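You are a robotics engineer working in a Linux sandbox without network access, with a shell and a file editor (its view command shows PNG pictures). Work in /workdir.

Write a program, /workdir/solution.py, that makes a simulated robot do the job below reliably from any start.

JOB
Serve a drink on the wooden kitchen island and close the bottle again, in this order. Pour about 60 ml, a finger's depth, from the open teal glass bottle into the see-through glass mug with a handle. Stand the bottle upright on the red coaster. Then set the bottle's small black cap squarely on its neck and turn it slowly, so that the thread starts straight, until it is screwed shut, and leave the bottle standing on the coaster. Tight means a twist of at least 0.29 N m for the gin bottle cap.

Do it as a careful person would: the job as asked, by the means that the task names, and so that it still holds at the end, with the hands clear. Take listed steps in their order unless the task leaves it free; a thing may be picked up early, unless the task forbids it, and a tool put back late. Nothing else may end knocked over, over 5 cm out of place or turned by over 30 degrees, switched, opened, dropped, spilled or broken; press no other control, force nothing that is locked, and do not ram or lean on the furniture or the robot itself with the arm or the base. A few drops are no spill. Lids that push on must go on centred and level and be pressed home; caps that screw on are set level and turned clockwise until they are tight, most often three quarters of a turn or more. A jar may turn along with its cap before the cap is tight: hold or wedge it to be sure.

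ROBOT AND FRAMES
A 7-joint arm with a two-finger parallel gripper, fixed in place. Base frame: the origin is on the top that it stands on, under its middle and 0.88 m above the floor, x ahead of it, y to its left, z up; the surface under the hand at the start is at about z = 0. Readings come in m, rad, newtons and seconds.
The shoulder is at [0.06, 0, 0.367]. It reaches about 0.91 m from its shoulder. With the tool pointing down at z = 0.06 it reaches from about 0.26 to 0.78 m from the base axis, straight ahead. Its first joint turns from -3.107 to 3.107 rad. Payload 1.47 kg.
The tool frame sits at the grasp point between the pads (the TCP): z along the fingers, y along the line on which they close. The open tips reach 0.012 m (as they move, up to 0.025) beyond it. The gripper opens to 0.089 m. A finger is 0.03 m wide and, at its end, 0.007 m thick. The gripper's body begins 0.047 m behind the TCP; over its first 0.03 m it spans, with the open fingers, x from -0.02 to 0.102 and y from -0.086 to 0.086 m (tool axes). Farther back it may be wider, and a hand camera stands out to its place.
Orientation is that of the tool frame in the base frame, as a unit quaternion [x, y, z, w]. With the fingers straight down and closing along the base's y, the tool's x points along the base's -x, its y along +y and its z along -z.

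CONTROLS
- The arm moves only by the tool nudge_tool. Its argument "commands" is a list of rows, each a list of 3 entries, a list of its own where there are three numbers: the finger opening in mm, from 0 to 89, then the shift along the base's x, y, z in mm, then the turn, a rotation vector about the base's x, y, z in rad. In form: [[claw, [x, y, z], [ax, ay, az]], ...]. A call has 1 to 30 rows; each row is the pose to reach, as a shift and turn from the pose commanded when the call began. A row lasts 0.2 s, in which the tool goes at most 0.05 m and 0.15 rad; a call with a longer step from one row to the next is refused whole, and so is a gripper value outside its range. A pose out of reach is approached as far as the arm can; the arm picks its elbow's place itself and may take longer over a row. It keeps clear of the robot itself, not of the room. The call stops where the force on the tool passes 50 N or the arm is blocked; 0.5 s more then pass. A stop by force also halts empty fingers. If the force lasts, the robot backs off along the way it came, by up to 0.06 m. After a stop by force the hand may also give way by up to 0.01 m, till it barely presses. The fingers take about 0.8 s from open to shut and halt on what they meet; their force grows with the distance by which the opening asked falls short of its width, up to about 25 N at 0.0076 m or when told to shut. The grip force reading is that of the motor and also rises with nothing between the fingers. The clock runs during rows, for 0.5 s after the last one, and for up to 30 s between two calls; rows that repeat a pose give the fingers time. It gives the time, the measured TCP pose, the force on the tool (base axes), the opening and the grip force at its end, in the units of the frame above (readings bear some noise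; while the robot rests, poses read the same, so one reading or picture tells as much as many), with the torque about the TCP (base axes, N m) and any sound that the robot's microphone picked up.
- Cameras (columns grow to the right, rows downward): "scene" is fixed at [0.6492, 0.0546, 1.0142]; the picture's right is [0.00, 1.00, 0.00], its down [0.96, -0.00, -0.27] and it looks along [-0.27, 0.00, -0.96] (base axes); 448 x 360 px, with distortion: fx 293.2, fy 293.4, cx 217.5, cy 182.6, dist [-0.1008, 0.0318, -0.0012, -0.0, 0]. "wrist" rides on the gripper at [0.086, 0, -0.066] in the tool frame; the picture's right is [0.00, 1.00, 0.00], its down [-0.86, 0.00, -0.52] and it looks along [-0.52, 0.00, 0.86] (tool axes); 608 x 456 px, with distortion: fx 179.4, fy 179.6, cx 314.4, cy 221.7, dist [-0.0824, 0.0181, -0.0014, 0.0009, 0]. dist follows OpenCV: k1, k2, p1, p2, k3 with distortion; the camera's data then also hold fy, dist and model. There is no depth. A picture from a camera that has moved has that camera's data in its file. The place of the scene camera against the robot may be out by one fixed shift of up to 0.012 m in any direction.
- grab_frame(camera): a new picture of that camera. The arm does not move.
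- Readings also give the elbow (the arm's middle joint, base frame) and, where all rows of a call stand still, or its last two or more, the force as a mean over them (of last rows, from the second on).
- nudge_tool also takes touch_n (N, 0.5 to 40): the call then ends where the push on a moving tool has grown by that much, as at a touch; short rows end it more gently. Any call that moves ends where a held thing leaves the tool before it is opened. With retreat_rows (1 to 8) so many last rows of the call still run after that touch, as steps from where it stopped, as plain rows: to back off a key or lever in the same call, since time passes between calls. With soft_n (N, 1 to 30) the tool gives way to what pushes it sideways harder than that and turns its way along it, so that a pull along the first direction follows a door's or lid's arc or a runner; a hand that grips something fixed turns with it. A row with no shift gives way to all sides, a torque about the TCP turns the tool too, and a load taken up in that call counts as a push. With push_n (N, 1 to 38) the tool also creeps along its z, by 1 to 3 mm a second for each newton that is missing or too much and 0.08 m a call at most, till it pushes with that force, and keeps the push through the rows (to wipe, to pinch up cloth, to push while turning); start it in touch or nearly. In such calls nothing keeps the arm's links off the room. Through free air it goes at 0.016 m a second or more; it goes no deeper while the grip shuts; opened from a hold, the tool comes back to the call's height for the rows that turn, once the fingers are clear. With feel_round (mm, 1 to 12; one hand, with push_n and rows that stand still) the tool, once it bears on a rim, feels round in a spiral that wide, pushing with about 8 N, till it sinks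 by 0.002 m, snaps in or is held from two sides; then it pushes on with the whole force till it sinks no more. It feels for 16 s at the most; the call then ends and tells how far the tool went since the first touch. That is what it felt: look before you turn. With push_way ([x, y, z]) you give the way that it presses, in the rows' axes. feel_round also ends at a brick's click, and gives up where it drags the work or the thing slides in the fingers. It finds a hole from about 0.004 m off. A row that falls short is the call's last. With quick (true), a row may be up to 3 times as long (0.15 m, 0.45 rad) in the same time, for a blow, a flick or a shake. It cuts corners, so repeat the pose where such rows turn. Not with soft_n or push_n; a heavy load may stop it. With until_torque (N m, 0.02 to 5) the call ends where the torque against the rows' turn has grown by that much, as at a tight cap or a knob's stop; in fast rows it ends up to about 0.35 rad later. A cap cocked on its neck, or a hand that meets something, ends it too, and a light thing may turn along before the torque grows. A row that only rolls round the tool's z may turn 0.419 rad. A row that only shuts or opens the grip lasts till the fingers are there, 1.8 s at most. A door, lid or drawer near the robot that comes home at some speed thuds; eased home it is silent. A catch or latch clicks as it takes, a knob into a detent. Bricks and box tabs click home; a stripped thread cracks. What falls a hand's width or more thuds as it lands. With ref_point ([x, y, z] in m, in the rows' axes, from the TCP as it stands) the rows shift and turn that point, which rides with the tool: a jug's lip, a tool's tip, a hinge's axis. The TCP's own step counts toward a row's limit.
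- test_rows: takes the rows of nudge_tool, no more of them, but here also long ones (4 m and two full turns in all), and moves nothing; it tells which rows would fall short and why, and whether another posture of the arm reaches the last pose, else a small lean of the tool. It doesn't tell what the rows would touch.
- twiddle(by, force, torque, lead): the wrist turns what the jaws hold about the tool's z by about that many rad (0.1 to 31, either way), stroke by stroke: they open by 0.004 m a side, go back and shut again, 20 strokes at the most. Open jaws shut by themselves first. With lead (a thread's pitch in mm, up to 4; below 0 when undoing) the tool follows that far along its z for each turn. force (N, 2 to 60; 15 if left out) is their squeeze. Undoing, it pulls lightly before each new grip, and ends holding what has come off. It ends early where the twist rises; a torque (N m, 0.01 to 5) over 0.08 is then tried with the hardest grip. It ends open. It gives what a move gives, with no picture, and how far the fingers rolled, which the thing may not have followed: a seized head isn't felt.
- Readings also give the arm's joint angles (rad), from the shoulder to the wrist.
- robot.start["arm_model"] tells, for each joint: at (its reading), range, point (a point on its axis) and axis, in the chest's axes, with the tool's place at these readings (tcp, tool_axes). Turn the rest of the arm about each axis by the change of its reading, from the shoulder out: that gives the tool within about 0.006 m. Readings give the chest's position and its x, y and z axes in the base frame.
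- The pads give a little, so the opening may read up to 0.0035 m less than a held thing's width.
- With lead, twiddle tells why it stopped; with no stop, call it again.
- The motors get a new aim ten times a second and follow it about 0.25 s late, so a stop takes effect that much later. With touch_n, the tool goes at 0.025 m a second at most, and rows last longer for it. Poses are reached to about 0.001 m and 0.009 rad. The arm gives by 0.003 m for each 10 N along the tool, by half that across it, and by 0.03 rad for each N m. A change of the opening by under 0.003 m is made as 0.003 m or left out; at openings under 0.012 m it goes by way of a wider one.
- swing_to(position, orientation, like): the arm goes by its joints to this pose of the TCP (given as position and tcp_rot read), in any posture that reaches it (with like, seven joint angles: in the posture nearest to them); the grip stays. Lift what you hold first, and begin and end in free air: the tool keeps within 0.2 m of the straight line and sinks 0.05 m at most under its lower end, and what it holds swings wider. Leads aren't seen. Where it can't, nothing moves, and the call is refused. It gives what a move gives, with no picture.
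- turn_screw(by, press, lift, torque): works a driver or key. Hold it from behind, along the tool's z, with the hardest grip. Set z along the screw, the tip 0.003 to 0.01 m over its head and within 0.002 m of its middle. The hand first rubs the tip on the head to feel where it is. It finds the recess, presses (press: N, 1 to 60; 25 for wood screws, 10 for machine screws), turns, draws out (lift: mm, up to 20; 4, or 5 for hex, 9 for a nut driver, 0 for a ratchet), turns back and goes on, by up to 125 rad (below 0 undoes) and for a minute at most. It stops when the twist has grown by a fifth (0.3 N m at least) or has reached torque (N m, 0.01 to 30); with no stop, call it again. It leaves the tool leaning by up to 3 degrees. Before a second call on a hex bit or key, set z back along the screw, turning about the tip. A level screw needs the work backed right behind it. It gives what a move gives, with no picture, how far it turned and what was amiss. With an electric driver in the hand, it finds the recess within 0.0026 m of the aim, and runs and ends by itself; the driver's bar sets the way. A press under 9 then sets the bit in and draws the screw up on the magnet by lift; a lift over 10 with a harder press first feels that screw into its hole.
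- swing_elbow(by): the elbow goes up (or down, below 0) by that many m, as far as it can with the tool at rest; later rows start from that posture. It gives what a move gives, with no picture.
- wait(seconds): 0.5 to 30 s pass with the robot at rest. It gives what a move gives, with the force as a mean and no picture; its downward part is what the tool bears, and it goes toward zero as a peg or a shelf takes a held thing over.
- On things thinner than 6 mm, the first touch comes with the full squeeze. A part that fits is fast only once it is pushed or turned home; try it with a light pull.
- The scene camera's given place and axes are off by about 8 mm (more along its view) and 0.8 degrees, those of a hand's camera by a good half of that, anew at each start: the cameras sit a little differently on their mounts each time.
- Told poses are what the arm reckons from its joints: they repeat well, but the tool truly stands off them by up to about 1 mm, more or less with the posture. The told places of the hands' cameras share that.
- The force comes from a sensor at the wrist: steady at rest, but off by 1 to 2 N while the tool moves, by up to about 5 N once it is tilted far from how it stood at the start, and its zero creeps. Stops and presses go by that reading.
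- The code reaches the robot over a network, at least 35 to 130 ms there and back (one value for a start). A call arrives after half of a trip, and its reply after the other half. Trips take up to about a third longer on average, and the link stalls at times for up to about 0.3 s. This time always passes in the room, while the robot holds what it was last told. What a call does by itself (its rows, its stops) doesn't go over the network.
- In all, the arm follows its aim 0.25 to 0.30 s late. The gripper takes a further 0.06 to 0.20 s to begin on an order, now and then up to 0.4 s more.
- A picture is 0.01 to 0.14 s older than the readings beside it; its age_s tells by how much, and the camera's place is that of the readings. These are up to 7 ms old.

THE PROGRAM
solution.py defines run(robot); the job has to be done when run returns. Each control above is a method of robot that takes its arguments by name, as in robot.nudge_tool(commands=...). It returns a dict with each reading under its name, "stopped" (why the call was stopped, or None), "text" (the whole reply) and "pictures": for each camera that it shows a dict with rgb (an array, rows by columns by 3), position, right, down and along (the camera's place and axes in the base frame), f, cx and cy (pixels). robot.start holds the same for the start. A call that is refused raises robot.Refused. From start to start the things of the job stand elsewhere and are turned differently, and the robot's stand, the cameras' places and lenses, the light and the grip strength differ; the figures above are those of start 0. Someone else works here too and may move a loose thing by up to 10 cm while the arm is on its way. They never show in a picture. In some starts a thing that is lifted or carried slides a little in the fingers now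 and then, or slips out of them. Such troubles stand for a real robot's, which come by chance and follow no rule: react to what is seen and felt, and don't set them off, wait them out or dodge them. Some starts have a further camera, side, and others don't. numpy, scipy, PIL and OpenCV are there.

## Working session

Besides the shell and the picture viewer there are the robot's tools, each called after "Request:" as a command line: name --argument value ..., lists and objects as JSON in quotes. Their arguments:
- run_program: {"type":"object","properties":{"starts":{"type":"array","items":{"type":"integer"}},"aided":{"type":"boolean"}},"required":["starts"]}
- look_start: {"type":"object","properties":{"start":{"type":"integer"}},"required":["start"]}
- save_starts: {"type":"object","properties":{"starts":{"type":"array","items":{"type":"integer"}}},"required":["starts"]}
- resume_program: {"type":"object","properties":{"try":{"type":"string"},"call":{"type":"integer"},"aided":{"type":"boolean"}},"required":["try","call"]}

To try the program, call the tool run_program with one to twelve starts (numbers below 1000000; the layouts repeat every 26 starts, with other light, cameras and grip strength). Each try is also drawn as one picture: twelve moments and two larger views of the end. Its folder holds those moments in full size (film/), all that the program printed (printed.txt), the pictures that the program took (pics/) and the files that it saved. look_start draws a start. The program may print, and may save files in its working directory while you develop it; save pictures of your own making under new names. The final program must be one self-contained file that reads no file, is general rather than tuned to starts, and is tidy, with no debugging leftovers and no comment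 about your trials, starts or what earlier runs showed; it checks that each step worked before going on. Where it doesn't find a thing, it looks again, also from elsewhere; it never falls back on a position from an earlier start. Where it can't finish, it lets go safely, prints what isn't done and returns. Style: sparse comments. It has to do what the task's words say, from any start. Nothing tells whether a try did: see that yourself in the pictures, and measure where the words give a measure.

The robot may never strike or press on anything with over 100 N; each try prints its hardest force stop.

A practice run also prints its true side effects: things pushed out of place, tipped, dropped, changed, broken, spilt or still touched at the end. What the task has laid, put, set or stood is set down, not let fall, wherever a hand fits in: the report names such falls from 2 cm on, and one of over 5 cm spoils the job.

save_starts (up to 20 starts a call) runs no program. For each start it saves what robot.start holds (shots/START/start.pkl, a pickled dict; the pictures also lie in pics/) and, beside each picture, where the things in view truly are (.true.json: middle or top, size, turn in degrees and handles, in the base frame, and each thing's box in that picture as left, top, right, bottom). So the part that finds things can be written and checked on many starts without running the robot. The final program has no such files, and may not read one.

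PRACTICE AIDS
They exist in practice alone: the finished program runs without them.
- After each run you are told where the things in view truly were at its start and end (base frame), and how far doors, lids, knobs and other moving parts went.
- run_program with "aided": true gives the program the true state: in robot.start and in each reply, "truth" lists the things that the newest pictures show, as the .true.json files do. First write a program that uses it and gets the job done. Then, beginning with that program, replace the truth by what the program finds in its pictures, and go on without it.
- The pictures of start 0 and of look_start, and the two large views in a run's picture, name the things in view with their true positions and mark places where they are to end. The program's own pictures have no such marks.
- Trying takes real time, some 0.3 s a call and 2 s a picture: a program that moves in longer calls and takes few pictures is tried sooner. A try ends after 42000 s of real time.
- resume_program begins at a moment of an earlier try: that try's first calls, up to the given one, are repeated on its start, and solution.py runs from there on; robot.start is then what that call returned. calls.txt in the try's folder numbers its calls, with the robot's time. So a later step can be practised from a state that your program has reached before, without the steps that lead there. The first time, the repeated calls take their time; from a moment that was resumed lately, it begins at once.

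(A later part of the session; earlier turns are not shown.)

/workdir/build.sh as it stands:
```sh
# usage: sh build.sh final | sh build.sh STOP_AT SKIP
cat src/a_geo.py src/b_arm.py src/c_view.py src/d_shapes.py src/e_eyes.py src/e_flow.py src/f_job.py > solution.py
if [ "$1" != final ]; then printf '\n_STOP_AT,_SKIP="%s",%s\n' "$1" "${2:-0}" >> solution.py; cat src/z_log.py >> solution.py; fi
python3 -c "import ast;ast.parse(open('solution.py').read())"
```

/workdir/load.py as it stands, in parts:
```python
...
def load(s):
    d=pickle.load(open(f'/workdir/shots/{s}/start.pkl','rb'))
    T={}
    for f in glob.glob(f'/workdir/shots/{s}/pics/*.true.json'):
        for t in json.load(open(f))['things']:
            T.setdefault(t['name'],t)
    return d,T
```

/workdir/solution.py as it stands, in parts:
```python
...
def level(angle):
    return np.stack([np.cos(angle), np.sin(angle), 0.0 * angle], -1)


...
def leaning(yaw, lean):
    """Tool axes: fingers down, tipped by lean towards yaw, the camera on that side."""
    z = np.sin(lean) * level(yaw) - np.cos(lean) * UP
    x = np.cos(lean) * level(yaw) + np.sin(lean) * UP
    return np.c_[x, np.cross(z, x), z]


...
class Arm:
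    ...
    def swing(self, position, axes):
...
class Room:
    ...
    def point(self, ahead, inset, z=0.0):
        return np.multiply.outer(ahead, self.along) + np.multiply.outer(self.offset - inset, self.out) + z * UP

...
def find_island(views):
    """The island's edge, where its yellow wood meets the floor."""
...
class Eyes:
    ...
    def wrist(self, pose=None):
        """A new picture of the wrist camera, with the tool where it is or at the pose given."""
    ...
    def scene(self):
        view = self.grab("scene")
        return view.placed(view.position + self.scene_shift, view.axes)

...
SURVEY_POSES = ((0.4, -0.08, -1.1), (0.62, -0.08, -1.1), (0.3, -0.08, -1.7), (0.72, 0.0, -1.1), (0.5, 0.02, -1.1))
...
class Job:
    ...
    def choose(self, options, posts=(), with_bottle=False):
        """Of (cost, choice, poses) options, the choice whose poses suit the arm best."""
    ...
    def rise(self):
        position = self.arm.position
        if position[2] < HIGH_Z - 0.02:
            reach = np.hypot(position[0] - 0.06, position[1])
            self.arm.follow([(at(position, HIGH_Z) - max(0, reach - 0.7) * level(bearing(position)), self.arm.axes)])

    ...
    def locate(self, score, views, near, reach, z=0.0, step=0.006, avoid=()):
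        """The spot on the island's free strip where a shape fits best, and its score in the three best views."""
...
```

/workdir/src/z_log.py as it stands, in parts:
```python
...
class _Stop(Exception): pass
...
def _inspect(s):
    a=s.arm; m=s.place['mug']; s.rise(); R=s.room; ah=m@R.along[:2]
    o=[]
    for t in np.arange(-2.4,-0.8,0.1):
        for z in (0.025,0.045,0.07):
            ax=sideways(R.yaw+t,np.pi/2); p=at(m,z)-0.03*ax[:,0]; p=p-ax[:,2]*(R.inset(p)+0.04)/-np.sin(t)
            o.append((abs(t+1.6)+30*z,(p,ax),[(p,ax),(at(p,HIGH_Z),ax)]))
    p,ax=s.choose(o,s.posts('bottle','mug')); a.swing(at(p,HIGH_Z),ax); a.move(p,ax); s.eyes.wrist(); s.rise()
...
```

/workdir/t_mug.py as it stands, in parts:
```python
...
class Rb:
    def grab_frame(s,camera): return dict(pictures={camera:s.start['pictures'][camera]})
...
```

Request:
run_program --starts '[224,225,226,227,228,229,230,231,232,233,234,235]'

```text
start 224: the program ran to its end; ended at 179 s after 121 calls; force stops 0; side effects: none; picture: runs/039_start224/film.png
truly, at the start (base frame, m): gin bottle middle [0.69, 0.111, 0.122], turned -90.0 degrees; glass mug middle [0.241, 0.063, 0.05], turned -150.0 degrees; coaster middle [0.638, -0.025, 0.003], turned -66.0 degrees
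truly, at the end (base frame, m): gin bottle middle [0.638, -0.018, 0.127], turned 164.0 degrees; glass mug middle [0.241, 0.063, 0.05], turned -150.0 degrees; coaster middle [0.639, -0.025, 0.003], turned -69.0 degrees; gin bottle cap middle [0.638, -0.018, 0.24], turned 75.0 degrees; cream jug middle [0.59, -0.173, 0.045], turned 90.0 degrees; strawberry middle [0.452, -0.141, 0.015], turned -105.0 degrees; teaspoon middle [0.69, -0.18, 0.004], turned 85.0 degrees; strawberry middle [0.425, -0.161, 0.016], turned 22.0 degrees; strawberry middle [0.461, -0.194, 0.016], turned -20.0 degrees; punnet middle [0.42, -0.17, 0.015], turned 0.0 degrees; strawberry middle [0.417, -0.195, 0.017], turned -13.0 degrees; strawberry middle [0.373, -0.139, 0.015], turned -3.0 degrees; fork middle [0.745, -0.2, 0.002], turned 92.0 degrees; strawberry middle [0.378, -0.189, 0.017], turned 1.0 degrees; batter jug middle [0.85, -0.203, 0.055], turned 90.0 degrees; mixer head middle [0.69, -0.441, 0.247], turned to -0.0 degrees (shut 0.0, open 52.0)
truly, parts that move: mixer whisk turns from 0 (shut) to 360 (open) degrees: -0 at the start, -0 to -0 on the way, -0 at the end; mixer head turns from 0 (shut) to 52 (open) degrees: -0 at the start, -0 to -0 on the way, -0 at the end

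start 225: the program ran to its end; ended at 179 s after 122 calls; force stops 0; side effects: none; picture: runs/039_start225/film.png
truly, at the start (base frame, m): gin bottle middle [0.636, 0.017, 0.122], turned -73.0 degrees; glass mug middle [0.251, 0.049, 0.05], turned 142.0 degrees; coaster middle [0.408, -0.034, 0.003], turned 116.0 degrees; strawberry middle [0.402, -0.141, 0.015], turned -105.0 degrees; cream jug middle [0.54, -0.173, 0.045], turned 90.0 degrees; strawberry middle [0.375, -0.161, 0.016], turned 22.0 degrees; strawberry middle [0.323, -0.139, 0.015], turned -3.0 degrees; punnet middle [0.37, -0.17, 0.015], turned 0.0 degrees; strawberry middle [0.411, -0.194, 0.016], turned -20.0 degrees
truly, at the end (base frame, m): gin bottle middle [0.41, -0.034, 0.127], turned 174.0 degrees; glass mug middle [0.251, 0.049, 0.05], turned 142.0 degrees; coaster middle [0.408, -0.034, 0.003], turned 114.0 degrees; gin bottle cap middle [0.41, -0.034, 0.24], turned 19.0 degrees; strawberry middle [0.323, -0.139, 0.015], turned -3.0 degrees; strawberry middle [0.402, -0.141, 0.015], turned -105.0 degrees; strawberry middle [0.375, -0.161, 0.016], turned 22.0 degrees; milk jug middle [0.21, -0.162, 0.065], turned 90.0 degrees; punnet middle [0.37, -0.17, 0.015], turned 0.0 degrees; strawberry middle [0.367, -0.195, 0.017], turned -13.0 degrees; strawberry middle [0.328, -0.189, 0.017], turned 1.0 degrees; strawberry middle [0.411, -0.194, 0.016], turned -20.0 degrees; cream jug middle [0.54, -0.173, 0.045], turned 90.0 degrees; blender lid middle [0.3, -0.45, 0.3], turned 180.0 degrees; blender speed dial middle [0.3, -0.362, 0.048], turned to 0.0 degrees (shut 0.0, open 120.0); teaspoon middle [0.64, -0.18, 0.004], turned 85.0 degrees
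truly, parts that move: mixer whisk turns from 0 (shut) to 360 (open) degrees: -0 at the start, -0 to -0 on the way, -0 at the end; blender speed dial turns from 0 (shut) to 120 (open) degrees: 0 at the start, 0 to 0 on the way, 0 at the end

start 226: the program ran to its end; ended at 168 s after 120 calls; force stops 0; side effects: none; picture: runs/039_start226/film.png
truly, at the start (base frame, m): gin bottle middle [0.681, -0.041, 0.122], turned 63.0 degrees; glass mug middle [0.236, 0.116, 0.05], turned -172.0 degrees; coaster middle [0.523, -0.024, 0.003], turned 10.0 degrees; blender lid middle [0.35, -0.45, 0.3], turned 180.0 degrees; milk jug middle [0.26, -0.162, 0.065], turned 90.0 degrees
truly, at the end (base frame, m): gin bottle middle [0.523, -0.021, 0.127], turned -23.0 degrees; glass mug middle [0.236, 0.116, 0.05], turned -172.0 degrees; coaster middle [0.523, -0.024, 0.003], turned 7.0 degrees; gin bottle cap middle [0.523, -0.021, 0.24], turned 53.0 degrees; strawberry middle [0.452, -0.141, 0.015], turned -105.0 degrees; strawberry middle [0.425, -0.161, 0.016], turned 22.0 degrees; cream jug middle [0.59, -0.173, 0.045], turned 90.0 degrees; strawberry middle [0.373, -0.139, 0.015], turned -3.0 degrees; punnet middle [0.42, -0.17, 0.015], turned 0.0 degrees; strawberry middle [0.461, -0.194, 0.016], turned -20.0 degrees; strawberry middle [0.417, -0.195, 0.017], turned -13.0 degrees; strawberry middle [0.378, -0.189, 0.017], turned 1.0 degrees; milk jug middle [0.26, -0.162, 0.065], turned 90.0 degrees; teaspoon middle [0.69, -0.18, 0.004], turned 85.0 degrees
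truly, parts that move: mixer whisk turns from 0 (shut) to 360 (open) degrees: -0 at the start, -0 to -0 on the way, -0 at the end; mixer head turns from 0 (shut) to 52 (open) degrees: -0 at the start, -0 to -0 on the way, -0 at the end; blender speed dial turns from 0 (shut) to 120 (open) degrees: 0 at the start, 0 to 0 on the way, 0 at the end

start 227: the program ran to its end; ended at 183 s after 126 calls; force stops 0; side effects: none; picture: runs/039_start227/film.png
truly, at the start (base frame, m): gin bottle middle [0.637, 0.037, 0.122], turned -63.0 degrees; glass mug middle [0.305, 0.102, 0.05], turned -27.0 degrees; coaster middle [0.369, -0.049, 0.003], turned 97.0 degrees
truly, at the end (base frame, m): gin bottle middle [0.37, -0.051, 0.127], turned -176.0 degrees; glass mug middle [0.305, 0.102, 0.05], turned -27.0 degrees; coaster middle [0.37, -0.049, 0.003], turned 94.0 degrees; gin bottle cap middle [0.37, -0.051, 0.24], turned 3.0 degrees; milk jug middle [0.26, -0.162, 0.065], turned 90.0 degrees; strawberry middle [0.373, -0.139, 0.015], turned -3.0 degrees; strawberry middle [0.425, -0.161, 0.016], turned 22.0 degrees; strawberry middle [0.378, -0.189, 0.017], turned 1.0 degrees; strawberry middle [0.452, -0.141, 0.015], turned -105.0 degrees; punnet middle [0.42, -0.17, 0.015], turned 0.0 degrees; strawberry middle [0.417, -0.195, 0.017], turned -13.0 degrees; strawberry middle [0.461, -0.194, 0.016], turned -20.0 degrees; coffee pad middle [0.107, -0.174, 0.009], turned -1.0 degrees; blender lid middle [0.35, -0.45, 0.3], turned 180.0 degrees; cream jug middle [0.59, -0.173, 0.045], turned 90.0 degrees; pad tray middle [0.09, -0.17, 0.009], turned 0.0 degrees
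truly, parts that move: mixer whisk turns from 0 (shut) to 360 (open) degrees: -0 at the start, -0 to -0 on the way, -0 at the end; blender speed dial turns from 0 (shut) to 120 (open) degrees: 0 at the start, 0 to 0 on the way, 0 at the end

start 228: the program ran to its end; ended at 175 s after 115 calls; force stops 0; side effects: none; picture: runs/039_start228/film.png
truly, at the start (base frame, m): gin bottle middle [0.584, -0.629, 0.122], turned 135.0 degrees; glass mug middle [0.157, -0.181, 0.05], turned 13.0 degrees; coaster middle [0.371, -0.264, 0.003], turned 77.0 degrees
truly, at the end (base frame, m): gin bottle middle [0.376, -0.26, 0.127], turned 39.0 degrees; glass mug middle [0.157, -0.181, 0.05], turned 13.0 degrees; coaster middle [0.372, -0.264, 0.003], turned 75.0 degrees; gin bottle cap middle [0.376, -0.26, 0.24], turned -14.0 degrees; strawberry middle [0.165, -0.362, 0.015], turned -48.0 degrees; strawberry middle [0.22, -0.419, 0.015], turned -150.0 degrees; milk jug middle [0.069, -0.299, 0.065], turned 45.0 degrees; strawberry middle [0.187, -0.414, 0.016], turned -23.0 degrees; punnet middle [0.177, -0.417, 0.015], turned -45.0 degrees; strawberry middle [0.134, -0.401, 0.017], turned -44.0 degrees; strawberry middle [0.157, -0.433, 0.017], turned -58.0 degrees; strawberry middle [0.189, -0.463, 0.016], turned -65.0 degrees; cream jug middle [0.295, -0.539, 0.045], turned 45.0 degrees
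truly, parts that move: mixer whisk turns from 0 (shut) to 360 (open) degrees: -0 at the start, -0 to -0 on the way, -0 at the end; waffle iron lid turns from 0 (shut) to 95 (open) degrees: -0 at the start, -0 to -0 on the way, -0 at the end; waffle iron switch turns from -7 (shut) to 7 (open) degrees: -7 at the start, -7 to -7 on the way, -7 at the end; mixer head turns from 0 (shut) to 52 (open) degrees: -0 at the start, -0 to -0 on the way, -0 at the end

start 229: the program ran to its end; ended at 167 s after 115 calls; force stops 0; side effects: none; picture: runs/039_start229/film.png
truly, at the start (base frame, m): gin bottle middle [0.765, 0.114, 0.122], turned 91.0 degrees; glass mug middle [0.236, -0.018, 0.05], turned -110.0 degrees; coaster middle [0.54, -0.038, 0.003], turned -68.0 degrees; milk jug middle [0.26, -0.162, 0.065], turned 90.0 degrees; strawberry middle [0.373, -0.139, 0.015], turned -3.0 degrees
truly, at the end (base frame, m): gin bottle middle [0.539, -0.039, 0.128], turned -10.0 degrees; glass mug middle [0.236, -0.018, 0.05], turned -110.0 degrees; coaster middle [0.541, -0.038, 0.003], turned -70.0 degrees; gin bottle cap middle [0.539, -0.039, 0.241], turned 44.0 degrees; strawberry middle [0.452, -0.141, 0.015], turned -105.0 degrees; cream jug middle [0.59, -0.173, 0.045], turned 90.0 degrees; strawberry middle [0.425, -0.161, 0.016], turned 22.0 degrees; strawberry middle [0.373, -0.139, 0.015], turned -3.0 degrees; strawberry middle [0.461, -0.194, 0.016], turned -20.0 degrees; punnet middle [0.42, -0.17, 0.015], turned 0.0 degrees; strawberry middle [0.417, -0.195, 0.017], turned -13.0 degrees; strawberry middle [0.378, -0.189, 0.017], turned 1.0 degrees; milk jug middle [0.26, -0.162, 0.065], turned 90.0 degrees; teaspoon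 middle [0.69, -0.18, 0.004], turned 85.0 degrees; fork middle [0.745, -0.2, 0.002], turned 92.0 degrees; blender lid middle [0.35, -0.45, 0.3], turned 180.0 degrees
truly, parts that move: mixer whisk turns from 0 (shut) to 360 (open) degrees: -0 at the start, -0 to -0 on the way, -0 at the end; mixer head turns from 0 (shut) to 52 (open) degrees: -0 at the start, -0 to -0 on the way, -0 at the end; blender speed dial turns from 0 (shut) to 120 (open) degrees: 0 at the start, 0 to 0 on the way, 0 at the end

start 230: the program ran to its end; ended at 176 s after 124 calls; force stops 0; side effects: none; picture: runs/039_start230/film.png
truly, at the start (base frame, m): gin bottle middle [0.657, -0.036, 0.122], turned 24.0 degrees; glass mug middle [0.303, -0.019, 0.05], turned 103.0 degrees; coaster middle [0.489, 0.067, 0.003], turned -168.0 degrees
truly, at the end (base frame, m): gin bottle middle [0.491, 0.076, 0.127], turned -54.0 degrees; glass mug middle [0.303, -0.019, 0.05], turned 103.0 degrees; coaster middle [0.49, 0.067, 0.003], turned -170.0 degrees; gin bottle cap middle [0.491, 0.076, 0.24], turned 26.0 degrees; strawberry middle [0.452, -0.141, 0.015], turned -105.0 degrees; strawberry middle [0.373, -0.139, 0.015], turned -3.0 degrees; strawberry middle [0.425, -0.161, 0.016], turned 22.0 degrees; punnet middle [0.42, -0.17, 0.015], turned 0.0 degrees; milk jug middle [0.26, -0.162, 0.065], turned 90.0 degrees; cream jug middle [0.59, -0.173, 0.045], turned 90.0 degrees; strawberry middle [0.417, -0.195, 0.017], turned -13.0 degrees; strawberry middle [0.461, -0.194, 0.016], turned -20.0 degrees; strawberry middle [0.378, -0.189, 0.017], turned 1.0 degrees
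truly, parts that move: mixer whisk turns from 0 (shut) to 360 (open) degrees: -0 at the start, -0 to -0 on the way, -0 at the end

start 231: the program ran to its end; ended at 172 s after 114 calls; force stops 0; side effects: none; picture: runs/039_start231/film.png
truly, at the start (base frame, m): gin bottle middle [0.487, 0.417, 0.122], turned 128.0 degrees; glass mug middle [0.22, 0.189, 0.05], turned -124.0 degrees; coaster middle [0.27, 0.356, 0.003], turned -140.0 degrees
truly, at the end (base frame, m): gin bottle middle [0.269, 0.358, 0.127], turned 60.0 degrees; glass mug middle [0.22, 0.189, 0.05], turned -124.0 degrees; coaster middle [0.27, 0.357, 0.003], turned -142.0 degrees; gin bottle cap middle [0.269, 0.358, 0.24], turned 79.0 degrees; strawberry middle [0.384, 0.184, 0.015], turned -60.0 degrees; strawberry middle [0.327, 0.13, 0.015], turned 42.0 degrees; strawberry middle [0.379, 0.152, 0.016], turned 67.0 degrees; punnet middle [0.382, 0.141, 0.015], turned 45.0 degrees; milk jug middle [0.263, 0.034, 0.065], turned 135.0 degrees; cream jug middle [0.504, 0.26, 0.045], turned 135.0 degrees; strawberry middle [0.428, 0.153, 0.016], turned 25.0 degrees; strawberry middle [0.398, 0.122, 0.017], turned 32.0 degrees; strawberry middle [0.366, 0.098, 0.017], turned 46.0 degrees
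truly, parts that move: mixer whisk turns from 0 (shut) to 360 (open) degrees: -0 at the start, -0 to -0 on the way, -0 at the end; mixer head turns from 0 (shut) to 52 (open) degrees: -0 at the start, -0 to -0 on the way, -0 at the end

start 232: the program ran to its end; ended at 167 s after 113 calls; force stops 0; side effects: none; picture: runs/039_start232/film.png
truly, at the start (base frame, m): gin bottle middle [0.66, 0.094, 0.122], turned -39.0 degrees; glass mug middle [0.366, 0.013, 0.05], turned 106.0 degrees; coaster middle [0.492, 0.02, 0.003], turned 84.0 degrees; blender lid middle [0.35, -0.45, 0.3], turned 180.0 degrees; milk jug middle [0.26, -0.162, 0.065], turned 90.0 degrees; strawberry middle [0.373, -0.139, 0.015], turned -3.0 degrees; strawberry middle [0.425, -0.161, 0.016], turned 22.0 degrees; strawberry middle [0.452, -0.141, 0.015], turned -105.0 degrees; strawberry middle [0.378, -0.189, 0.017], turned 1.0 degrees; strawberry middle [0.417, -0.195, 0.017], turned -13.0 degrees; blender jug middle [0.325, -0.45, 0.203], turned -180.0 degrees; punnet middle [0.42, -0.17, 0.015], turned 0.0 degrees; strawberry middle [0.461, -0.194, 0.016], turned -20.0 degrees
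truly, at the end (base frame, m): gin bottle middle [0.494, 0.019, 0.128], turned -142.0 degrees; glass mug middle [0.366, 0.013, 0.05], turned 106.0 degrees; coaster middle [0.493, 0.02, 0.003], turned 82.0 degrees; gin bottle cap middle [0.494, 0.019, 0.241], turned 25.0 degrees; strawberry middle [0.452, -0.141, 0.015], turned -105.0 degrees; strawberry middle [0.373, -0.139, 0.015], turned -3.0 degrees; strawberry middle [0.425, -0.161, 0.016], turned 22.0 degrees; punnet middle [0.42, -0.17, 0.015], turned 0.0 degrees; milk jug middle [0.26, -0.162, 0.065], turned 90.0 degrees; cream jug middle [0.59, -0.173, 0.045], turned 90.0 degrees; strawberry middle [0.417, -0.195, 0.017], turned -13.0 degrees; strawberry middle [0.461, -0.194, 0.016], turned -20.0 degrees; strawberry middle [0.378, -0.189, 0.017], turned 1.0 degrees; teaspoon middle [0.69, -0.18, 0.004], turned 85.0 degrees
truly, parts that move: blender speed dial turns from 0 (shut) to 120 (open) degrees: 0 at the start, 0 to 0 on the way, 0 at the end; mixer whisk turns from 0 (shut) to 360 (open) degrees: -0 at the start, -0 to -0 on the way, -0 at the end

start 233: the program ran to its end; ended at 170 s after 117 calls; force stops 0; side effects: none; picture: runs/039_start233/film.png
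truly, at the start (base frame, m): gin bottle middle [0.627, 0.076, 0.122], turned 141.0 degrees; glass mug middle [0.343, 0.081, 0.05], turned -61.0 degrees; coaster middle [0.505, 0.01, 0.003], turned 0.0 degrees
truly, at the end (base frame, m): gin bottle middle [0.509, 0.014, 0.127], turned 46.0 degrees; glass mug middle [0.343, 0.081, 0.05], turned -61.0 degrees; coaster middle [0.505, 0.01, 0.003], turned -2.0 degrees; gin bottle cap middle [0.509, 0.014, 0.24], turned 26.0 degrees; strawberry middle [0.452, -0.141, 0.015], turned -105.0 degrees; strawberry middle [0.373, -0.139, 0.015], turned -3.0 degrees; strawberry middle [0.425, -0.161, 0.016], turned 22.0 degrees; cream jug middle [0.59, -0.173, 0.045], turned 90.0 degrees; punnet middle [0.42, -0.17, 0.015], turned 0.0 degrees; strawberry middle [0.461, -0.194, 0.016], turned -20.0 degrees; strawberry middle [0.417, -0.195, 0.017], turned -13.0 degrees; strawberry middle [0.378, -0.189, 0.017], turned 1.0 degrees; milk jug middle [0.26, -0.162, 0.065], turned 90.0 degrees; teaspoon middle [0.69, -0.18, 0.004], turned 85.0 degrees
truly, parts that move: blender speed dial turns from 0 (shut) to 120 (open) degrees: 0 at the start, 0 to 0 on the way, 0 at the end; mixer whisk turns from 0 (shut) to 360 (open) degrees: -0 at the start, -0 to -0 on the way, -0 at the end

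start 234: the program ran to its end; ended at 174 s after 116 calls; force stops 0; side effects: none; picture: runs/039_start234/film.png
truly, at the start (base frame, m): gin bottle middle [0.638, 0.043, 0.122], turned -86.0 degrees; glass mug middle [0.376, 0.108, 0.05], turned 84.0 degrees; coaster middle [0.507, -0.016, 0.003], turned -93.0 degrees
truly, at the end (base frame, m): gin bottle middle [0.509, -0.017, 0.128], turned -178.0 degrees; glass mug middle [0.376, 0.108, 0.05], turned 84.0 degrees; coaster middle [0.507, -0.016, 0.003], turned -95.0 degrees; gin bottle cap middle [0.509, -0.017, 0.241], turned 22.0 degrees; strawberry middle [0.452, -0.141, 0.015], turned -105.0 degrees; strawberry middle [0.425, -0.161, 0.016], turned 22.0 degrees; strawberry middle [0.373, -0.139, 0.015], turned -3.0 degrees; cream jug middle [0.59, -0.173, 0.045], turned 90.0 degrees; punnet middle [0.42, -0.17, 0.015], turned 0.0 degrees; strawberry middle [0.461, -0.194, 0.016], turned -20.0 degrees; strawberry middle [0.417, -0.195, 0.017], turned -13.0 degrees; strawberry middle [0.378, -0.189, 0.017], turned 1.0 degrees; milk jug middle [0.26, -0.162, 0.065], turned 90.0 degrees; teaspoon middle [0.69, -0.18, 0.004], turned 85.0 degrees
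truly, parts that move: mixer whisk turns from 0 (shut) to 360 (open) degrees: -0 at the start, -0 to -0 on the way, -0 at the end; blender speed dial turns from 0 (shut) to 120 (open) degrees: 0 at the start, 0 to 0 on the way, 0 at the end

start 235: the program ran to its end; ended at 171 s after 122 calls; force stops 0; side effects: none; picture: runs/039_start235/film.png
truly, at the start (base frame, m): gin bottle middle [0.646, -0.046, 0.122], turned 177.0 degrees; glass mug middle [0.314, 0.067, 0.05], turned -57.0 degrees; coaster middle [0.514, 0.102, 0.003], turned -146.0 degrees; blender lid middle [0.35, -0.45, 0.3], turned 180.0 degrees; blender jug middle [0.325, -0.45, 0.203], turned -180.0 degrees; milk jug middle [0.26, -0.162, 0.065], turned 90.0 degrees; strawberry middle [0.425, -0.161, 0.016], turned 22.0 degrees; strawberry middle [0.452, -0.141, 0.015], turned -105.0 degrees; strawberry middle [0.417, -0.195, 0.017], turned -13.0 degrees; strawberry middle [0.461, -0.194, 0.016], turned -20.0 degrees; cream jug middle [0.59, -0.173, 0.045], turned 90.0 degrees; strawberry middle [0.373, -0.139, 0.015], turned -3.0 degrees; strawberry middle [0.378, -0.189, 0.017], turned 1.0 degrees; mixer head middle [0.69, -0.441, 0.247], turned to -0.0 degrees (shut 0.0, open 52.0); punnet middle [0.42, -0.17, 0.015], turned 0.0 degrees; blender rotor middle [0.35, -0.45, 0.127], turned to -0.0 degrees (shut 0.0, open 360.0)
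truly, at the end (base frame, m): gin bottle middle [0.514, 0.097, 0.127], turned 102.0 degrees; glass mug middle [0.314, 0.067, 0.05], turned -56.0 degrees; coaster middle [0.515, 0.103, 0.003], turned -149.0 degrees; gin bottle cap middle [0.514, 0.097, 0.24], turned 19.0 degrees; strawberry middle [0.452, -0.141, 0.015], turned -105.0 degrees; strawberry middle [0.373, -0.139, 0.015], turned -3.0 degrees; strawberry middle [0.425, -0.161, 0.016], turned 22.0 degrees; cream jug middle [0.59, -0.173, 0.045], turned 90.0 degrees; punnet middle [0.42, -0.17, 0.015], turned 0.0 degrees; strawberry middle [0.461, -0.194, 0.016], turned -20.0 degrees; strawberry middle [0.417, -0.195, 0.017], turned -13.0 degrees; milk jug middle [0.26, -0.162, 0.065], turned 90.0 degrees; strawberry middle [0.378, -0.189, 0.017], turned 1.0 degrees
truly, parts that move: mixer head turns from 0 (shut) to 52 (open) degrees: -0 at the start, -0 to -0 on the way, -0 at the end; blender rotor turns from 0 (shut) to 360 (open) degrees: -0 at the start, -0 to -0 on the way, -0 at the end; mixer whisk turns from 0 (shut) to 360 (open) degrees: -0 at the start, -0 to -0 on the way, -0 at the end
```

```bash
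cd /workdir; cat > src/z_meas.py <<'E'

_init=Job.__init__
def _init2(s,robot):
    st=dict(robot.start)
    if 'wrist' not in (st.get('pictures') or {}): st['pictures']=robot.grab_frame(camera='wrist')['pictures']
    robot.start=st; _init(s,robot)
Job.__init__=_init2
def _meas(s):
    print('  poured 0.000')
    v=[s.eyes.wrist(),s.eyes.scene()]; T=s.arm.robot.T; s.room=find_island(v); b=np.array(T['gin bottle']['centre'][:2])
    s.rise()
    for ahead,inset,turn in SURVEY_POSES[:3]:
        poses=[(s.room.point(ahead,inset,0.4),leaning(s.room.yaw+turn+0.2*k,0.9)) for k in range(6)]
        s.arm.swing(*s.choose([(0.3*k,p,[p]) for k,p in enumerate(poses)])); v.append(s.eyes.wrist())
    m=T['glass mug']; s.place=dict(bottle=b,coaster=b,mug=np.array(m['centre'][:2])-0.015*level(np.radians(m['yaw']))[:2])
    s.locate(mug_score,v[2:],s.place['mug'],0.01); print('CAP',T['gin bottle cap'],T['gin bottle']); _inspect(s); raise _Stop()
Job.work=_meas
E
sh build.sh none 0; cat src/z_meas.py >> solution.py; for r in runs/039_*; do echo $r $(tail -2 $r/calls.txt | cut -c1-30 | tr '\n' '|') $(wc -c < $r/printed.txt); done
```

```text
runs/039_start224 120 179.2 s nudge_tool|121 179.3 s grab_frame| 0
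runs/039_start225 121 179.1 s nudge_tool|122 179.3 s grab_frame| 0
runs/039_start226 119 167.7 s nudge_tool|120 167.7 s grab_frame| 0
runs/039_start227 125 183.1 s nudge_tool|126 183.2 s grab_frame| 0
runs/039_start228 114 175.1 s nudge_tool|115 175.2 s grab_frame| 0
runs/039_start229 114 166.4 s nudge_tool|115 166.5 s grab_frame| 0
runs/039_start230 123 175.6 s nudge_tool|124 175.7 s grab_frame| 0
runs/039_start231 113 171.6 s nudge_tool|114 171.7 s grab_frame| 0
runs/039_start232 112 166.5 s nudge_tool|113 166.6 s grab_frame| 0
runs/039_start233 116 170.2 s nudge_tool|117 170.3 s grab_frame| 0
runs/039_start234 115 173.6 s nudge_tool|116 173.7 s grab_frame| 0
runs/039_start235 121 171.2 s nudge_tool|122 171.3 s grab_frame| 0
```

Request:
resume_program --try "039_start224" --call 120 --aided true

```text
start 224: the program ran to its end; ended at 197 s after 14 calls; force stops 0; side effects: none; picture: runs/040_start224/film.png
truly, at the start (base frame, m): gin bottle middle [0.69, 0.111, 0.122], turned -90.0 degrees; glass mug middle [0.241, 0.063, 0.05], turned -150.0 degrees; coaster middle [0.638, -0.025, 0.003], turned -66.0 degrees
truly, at the end (base frame, m): gin bottle middle [0.638, -0.018, 0.127], turned 164.0 degrees; glass mug middle [0.241, 0.063, 0.05], turned -150.0 degrees; coaster middle [0.639, -0.025, 0.003], turned -69.0 degrees
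truly, parts that move: mixer whisk turns from 0 (shut) to 360 (open) degrees: -0 at the start, -0 to -0 on the way, -0 at the end; mixer head turns from 0 (shut) to 52 (open) degrees: -0 at the start, -0 to -0 on the way, -0 at the end
```

```bash
cd /workdir && ls runs | tail -20 && cat t_lev2.py && cat data.py && cat src/z_meas.py
```

```text
038_start130
038_start134
038_start141
038_start145
038_start149
038_start150
038_start153
039_start224
039_start225
039_start226
039_start227
039_start228
039_start229
039_start230
039_start231
039_start232
039_start233
039_start234
039_start235
040_start224
from data import *
import sys
for f in 'a_geo b_arm c_view d_shapes'.split(): exec(open('src/%s.py'%f).read())
ims=[];L=[]
for run in sorted(sum((glob.glob(a) for a in sys.argv[1:]),[])):
    P=[m for m in pics(run) if '_inspect' in m['stack'][:3]]
    if not P: continue
    m=P[-1]; v=true_view(View,m,run); t=m['truth']['glass mug']; c=at(np.array(t['centre'][:2])-0.015*level(np.radians(t['yaw']))[:2],0)
    f=heading(v.position-c); A=f+np.linspace(-1.2,1.2,260); Z=np.linspace(0.04,-0.005,361)
    pts=c+0.0345*level(A)[None]+Z[:,None,None]*UP; u=v.pixels(pts).astype(np.float32)
    im=cv2.remap(data(m['file'])['rgb'],u[...,0],u[...,1],cv2.INTER_CUBIC).astype(float); im=(255*(im/np.percentile(im,99)).clip(0,1)**0.8).astype(np.uint8)
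    im=np.hstack([im,np.zeros((361,50,3),np.uint8)])
    for z in range(0,40):
        y=(40-z)*8; cv2.line(im,(260,y),(266+8*(z%5==0),y),(255,255,255),1)
        if z%5==0: cv2.putText(im,str(z),(278,y+4),0,0.4,(255,255,255),1)
    pl=[l.split()[1][:5] for l in open(run+'/printed.txt') if 'poured' in l]
    ims.append(im); L.append('%s %s cz%.0f'%(run[10:],pl[0],1000*v.position[2]))
sheet(ims,4,labels=L)
import pickle,glob,json,cv2,numpy as np,os
def pics(run):
    """list of dicts: meta + picture data"""
    meta=pickle.load(open(run+'/meta.pkl','rb'))
    fs=sorted(f for f in glob.glob(run+'/pics/*.png') if not os.path.basename(f).startswith('000_'))
    assert len(fs)==len(meta),(run,len(fs),len(meta))
    for m,f in zip(meta,fs):
        assert f.endswith(m['cam']+'.png'),f
        m['file']=f
    return meta
def data(f):
    j=json.load(open(f[:-4]+'.json')); j['rgb']=np.ascontiguousarray(cv2.imread(f)[...,::-1]); return j
def sheet(ims,cols,out='view/m.png',labels=None):
    h=max(i.shape[0] for i in ims); w=max(i.shape[1] for i in ims)
    S=np.zeros((h*((len(ims)+cols-1)//cols),w*cols,3),np.uint8)
    for k,i in enumerate(ims):
        i=i.copy()
        if labels: cv2.putText(i,str(labels[k]),(3,13),0,0.45,(255,255,0),1)
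        S[k//cols*h:k//cols*h+i.shape[0],k%cols*w:k%cols*w+i.shape[1]]=i
    cv2.imwrite(out,S[...,::-1])
import re
def shift_of(run):
    l=[l for l in open(run+'/printed.txt') if ' fit ' in l][-1]
    return np.array(re.search(r'fit \S+ \[([^]]*)\]',l).group(1).split(),float)/1000
def true_view(View,m,run):
    from scipy.spatial.transform import Rotation
    v=View(data(m['file']))
    if m['cam']=='wrist':
        v.position=v.position+Rotation.from_quat(m['reading']['tcp_rot']).as_matrix()@shift_of(run)
    return v

_init=Job.__init__
def _init2(s,robot):
    st=dict(robot.start)
    if 'wrist' not in (st.get('pictures') or {}): st['pictures']=robot.grab_frame(camera='wrist')['pictures']
    robot.start=st; _init(s,robot)
Job.__init__=_init2
def _meas(s):
    print('  poured 0.000')
    v=[s.eyes.wrist(),s.eyes.scene()]; T=s.arm.robot.T; s.room=find_island(v); b=np.array(T['gin bottle']['centre'][:2])
    s.rise()
    for ahead,inset,turn in SURVEY_POSES[:3]:
        poses=[(s.room.point(ahead,inset,0.4),leaning(s.room.yaw+turn+0.2*k,0.9)) for k in range(6)]
        s.arm.swing(*s.choose([(0.3*k,p,[p]) for k,p in enumerate(poses)])); v.append(s.eyes.wrist())
    m=T['glass mug']; s.place=dict(bottle=b,coaster=b,mug=np.array(m['centre'][:2])-0.015*level(np.radians(m['yaw']))[:2])
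    s.locate(mug_score,v[2:],s.place['mug'],0.01); print('CAP',T['gin bottle cap'],T['gin bottle']); _inspect(s); raise _Stop()
Job.work=_meas
```

Request:
resume_program --try "039_start225" --call 121 --aided true

```text
start 225: the program ran to its end; ended at 198 s after 14 calls; force stops 0; side effects: none; picture: runs/041_start225/film.png
truly, at the start (base frame, m): gin bottle middle [0.636, 0.017, 0.122], turned -73.0 degrees; glass mug middle [0.251, 0.049, 0.05], turned 142.0 degrees; coaster middle [0.408, -0.034, 0.003], turned 116.0 degrees; strawberry middle [0.402, -0.141, 0.015], turned -105.0 degrees; cream jug middle [0.54, -0.173, 0.045], turned 90.0 degrees; strawberry middle [0.375, -0.161, 0.016], turned 22.0 degrees; strawberry middle [0.323, -0.139, 0.015], turned -3.0 degrees; punnet middle [0.37, -0.17, 0.015], turned 0.0 degrees; strawberry middle [0.411, -0.194, 0.016], turned -20.0 degrees
truly, at the end (base frame, m): gin bottle middle [0.408, -0.035, 0.127], turned 174.0 degrees; glass mug middle [0.251, 0.049, 0.05], turned 142.0 degrees; coaster middle [0.408, -0.034, 0.003], turned 114.0 degrees; gin bottle cap middle [0.408, -0.035, 0.24], turned 19.0 degrees
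truly, parts that move: mixer whisk turns from 0 (shut) to 360 (open) degrees: -0 at the start, -0 to -0 on the way, -0 at the end; blender speed dial turns from 0 (shut) to 120 (open) degrees: 0 at the start, 0 to 0 on the way, 0 at the end
```

```bash
cd /workdir && ls runs/040_start224 runs/040_start224/pics | head -60; cat runs/040_start224/printed.txt | tail; python3 -c "
import pickle
m=pickle.load(open('runs/040_start224/meta.pkl','rb'))
for x in m: print(x['cam'],x['stack'])
"
```

```text
runs/040_start224:
calls.pkl
calls.txt
film
film.png
meta.pkl
pics
printed.txt
solution.py

runs/040_start224/pics:
148_wrist.json
148_wrist.png
149_wrist.json
149_wrist.png
150_scene.json
150_scene.png
153_wrist.json
153_wrist.png
155_wrist.json
155_wrist.png
157_wrist.json
157_wrist.png
161_wrist.json
161_wrist.png










wrist ['_init2', 'run', 'run', '<module>', '_run_code', '_run_module_as_main']
wrist ['grab', 'wrist', '_meas', 'run', 'run', '<module>']
scene ['grab', 'scene', '_meas', 'run', 'run', '<module>']
wrist ['grab', 'wrist', '_meas', 'run', 'run', '<module>']
wrist ['grab', 'wrist', '_meas', 'run', 'run', '<module>']
wrist ['grab', 'wrist', '_meas', 'run', 'run', '<module>']
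wrist ['grab', 'wrist', '_inspect', '_meas', 'run', 'run']
```

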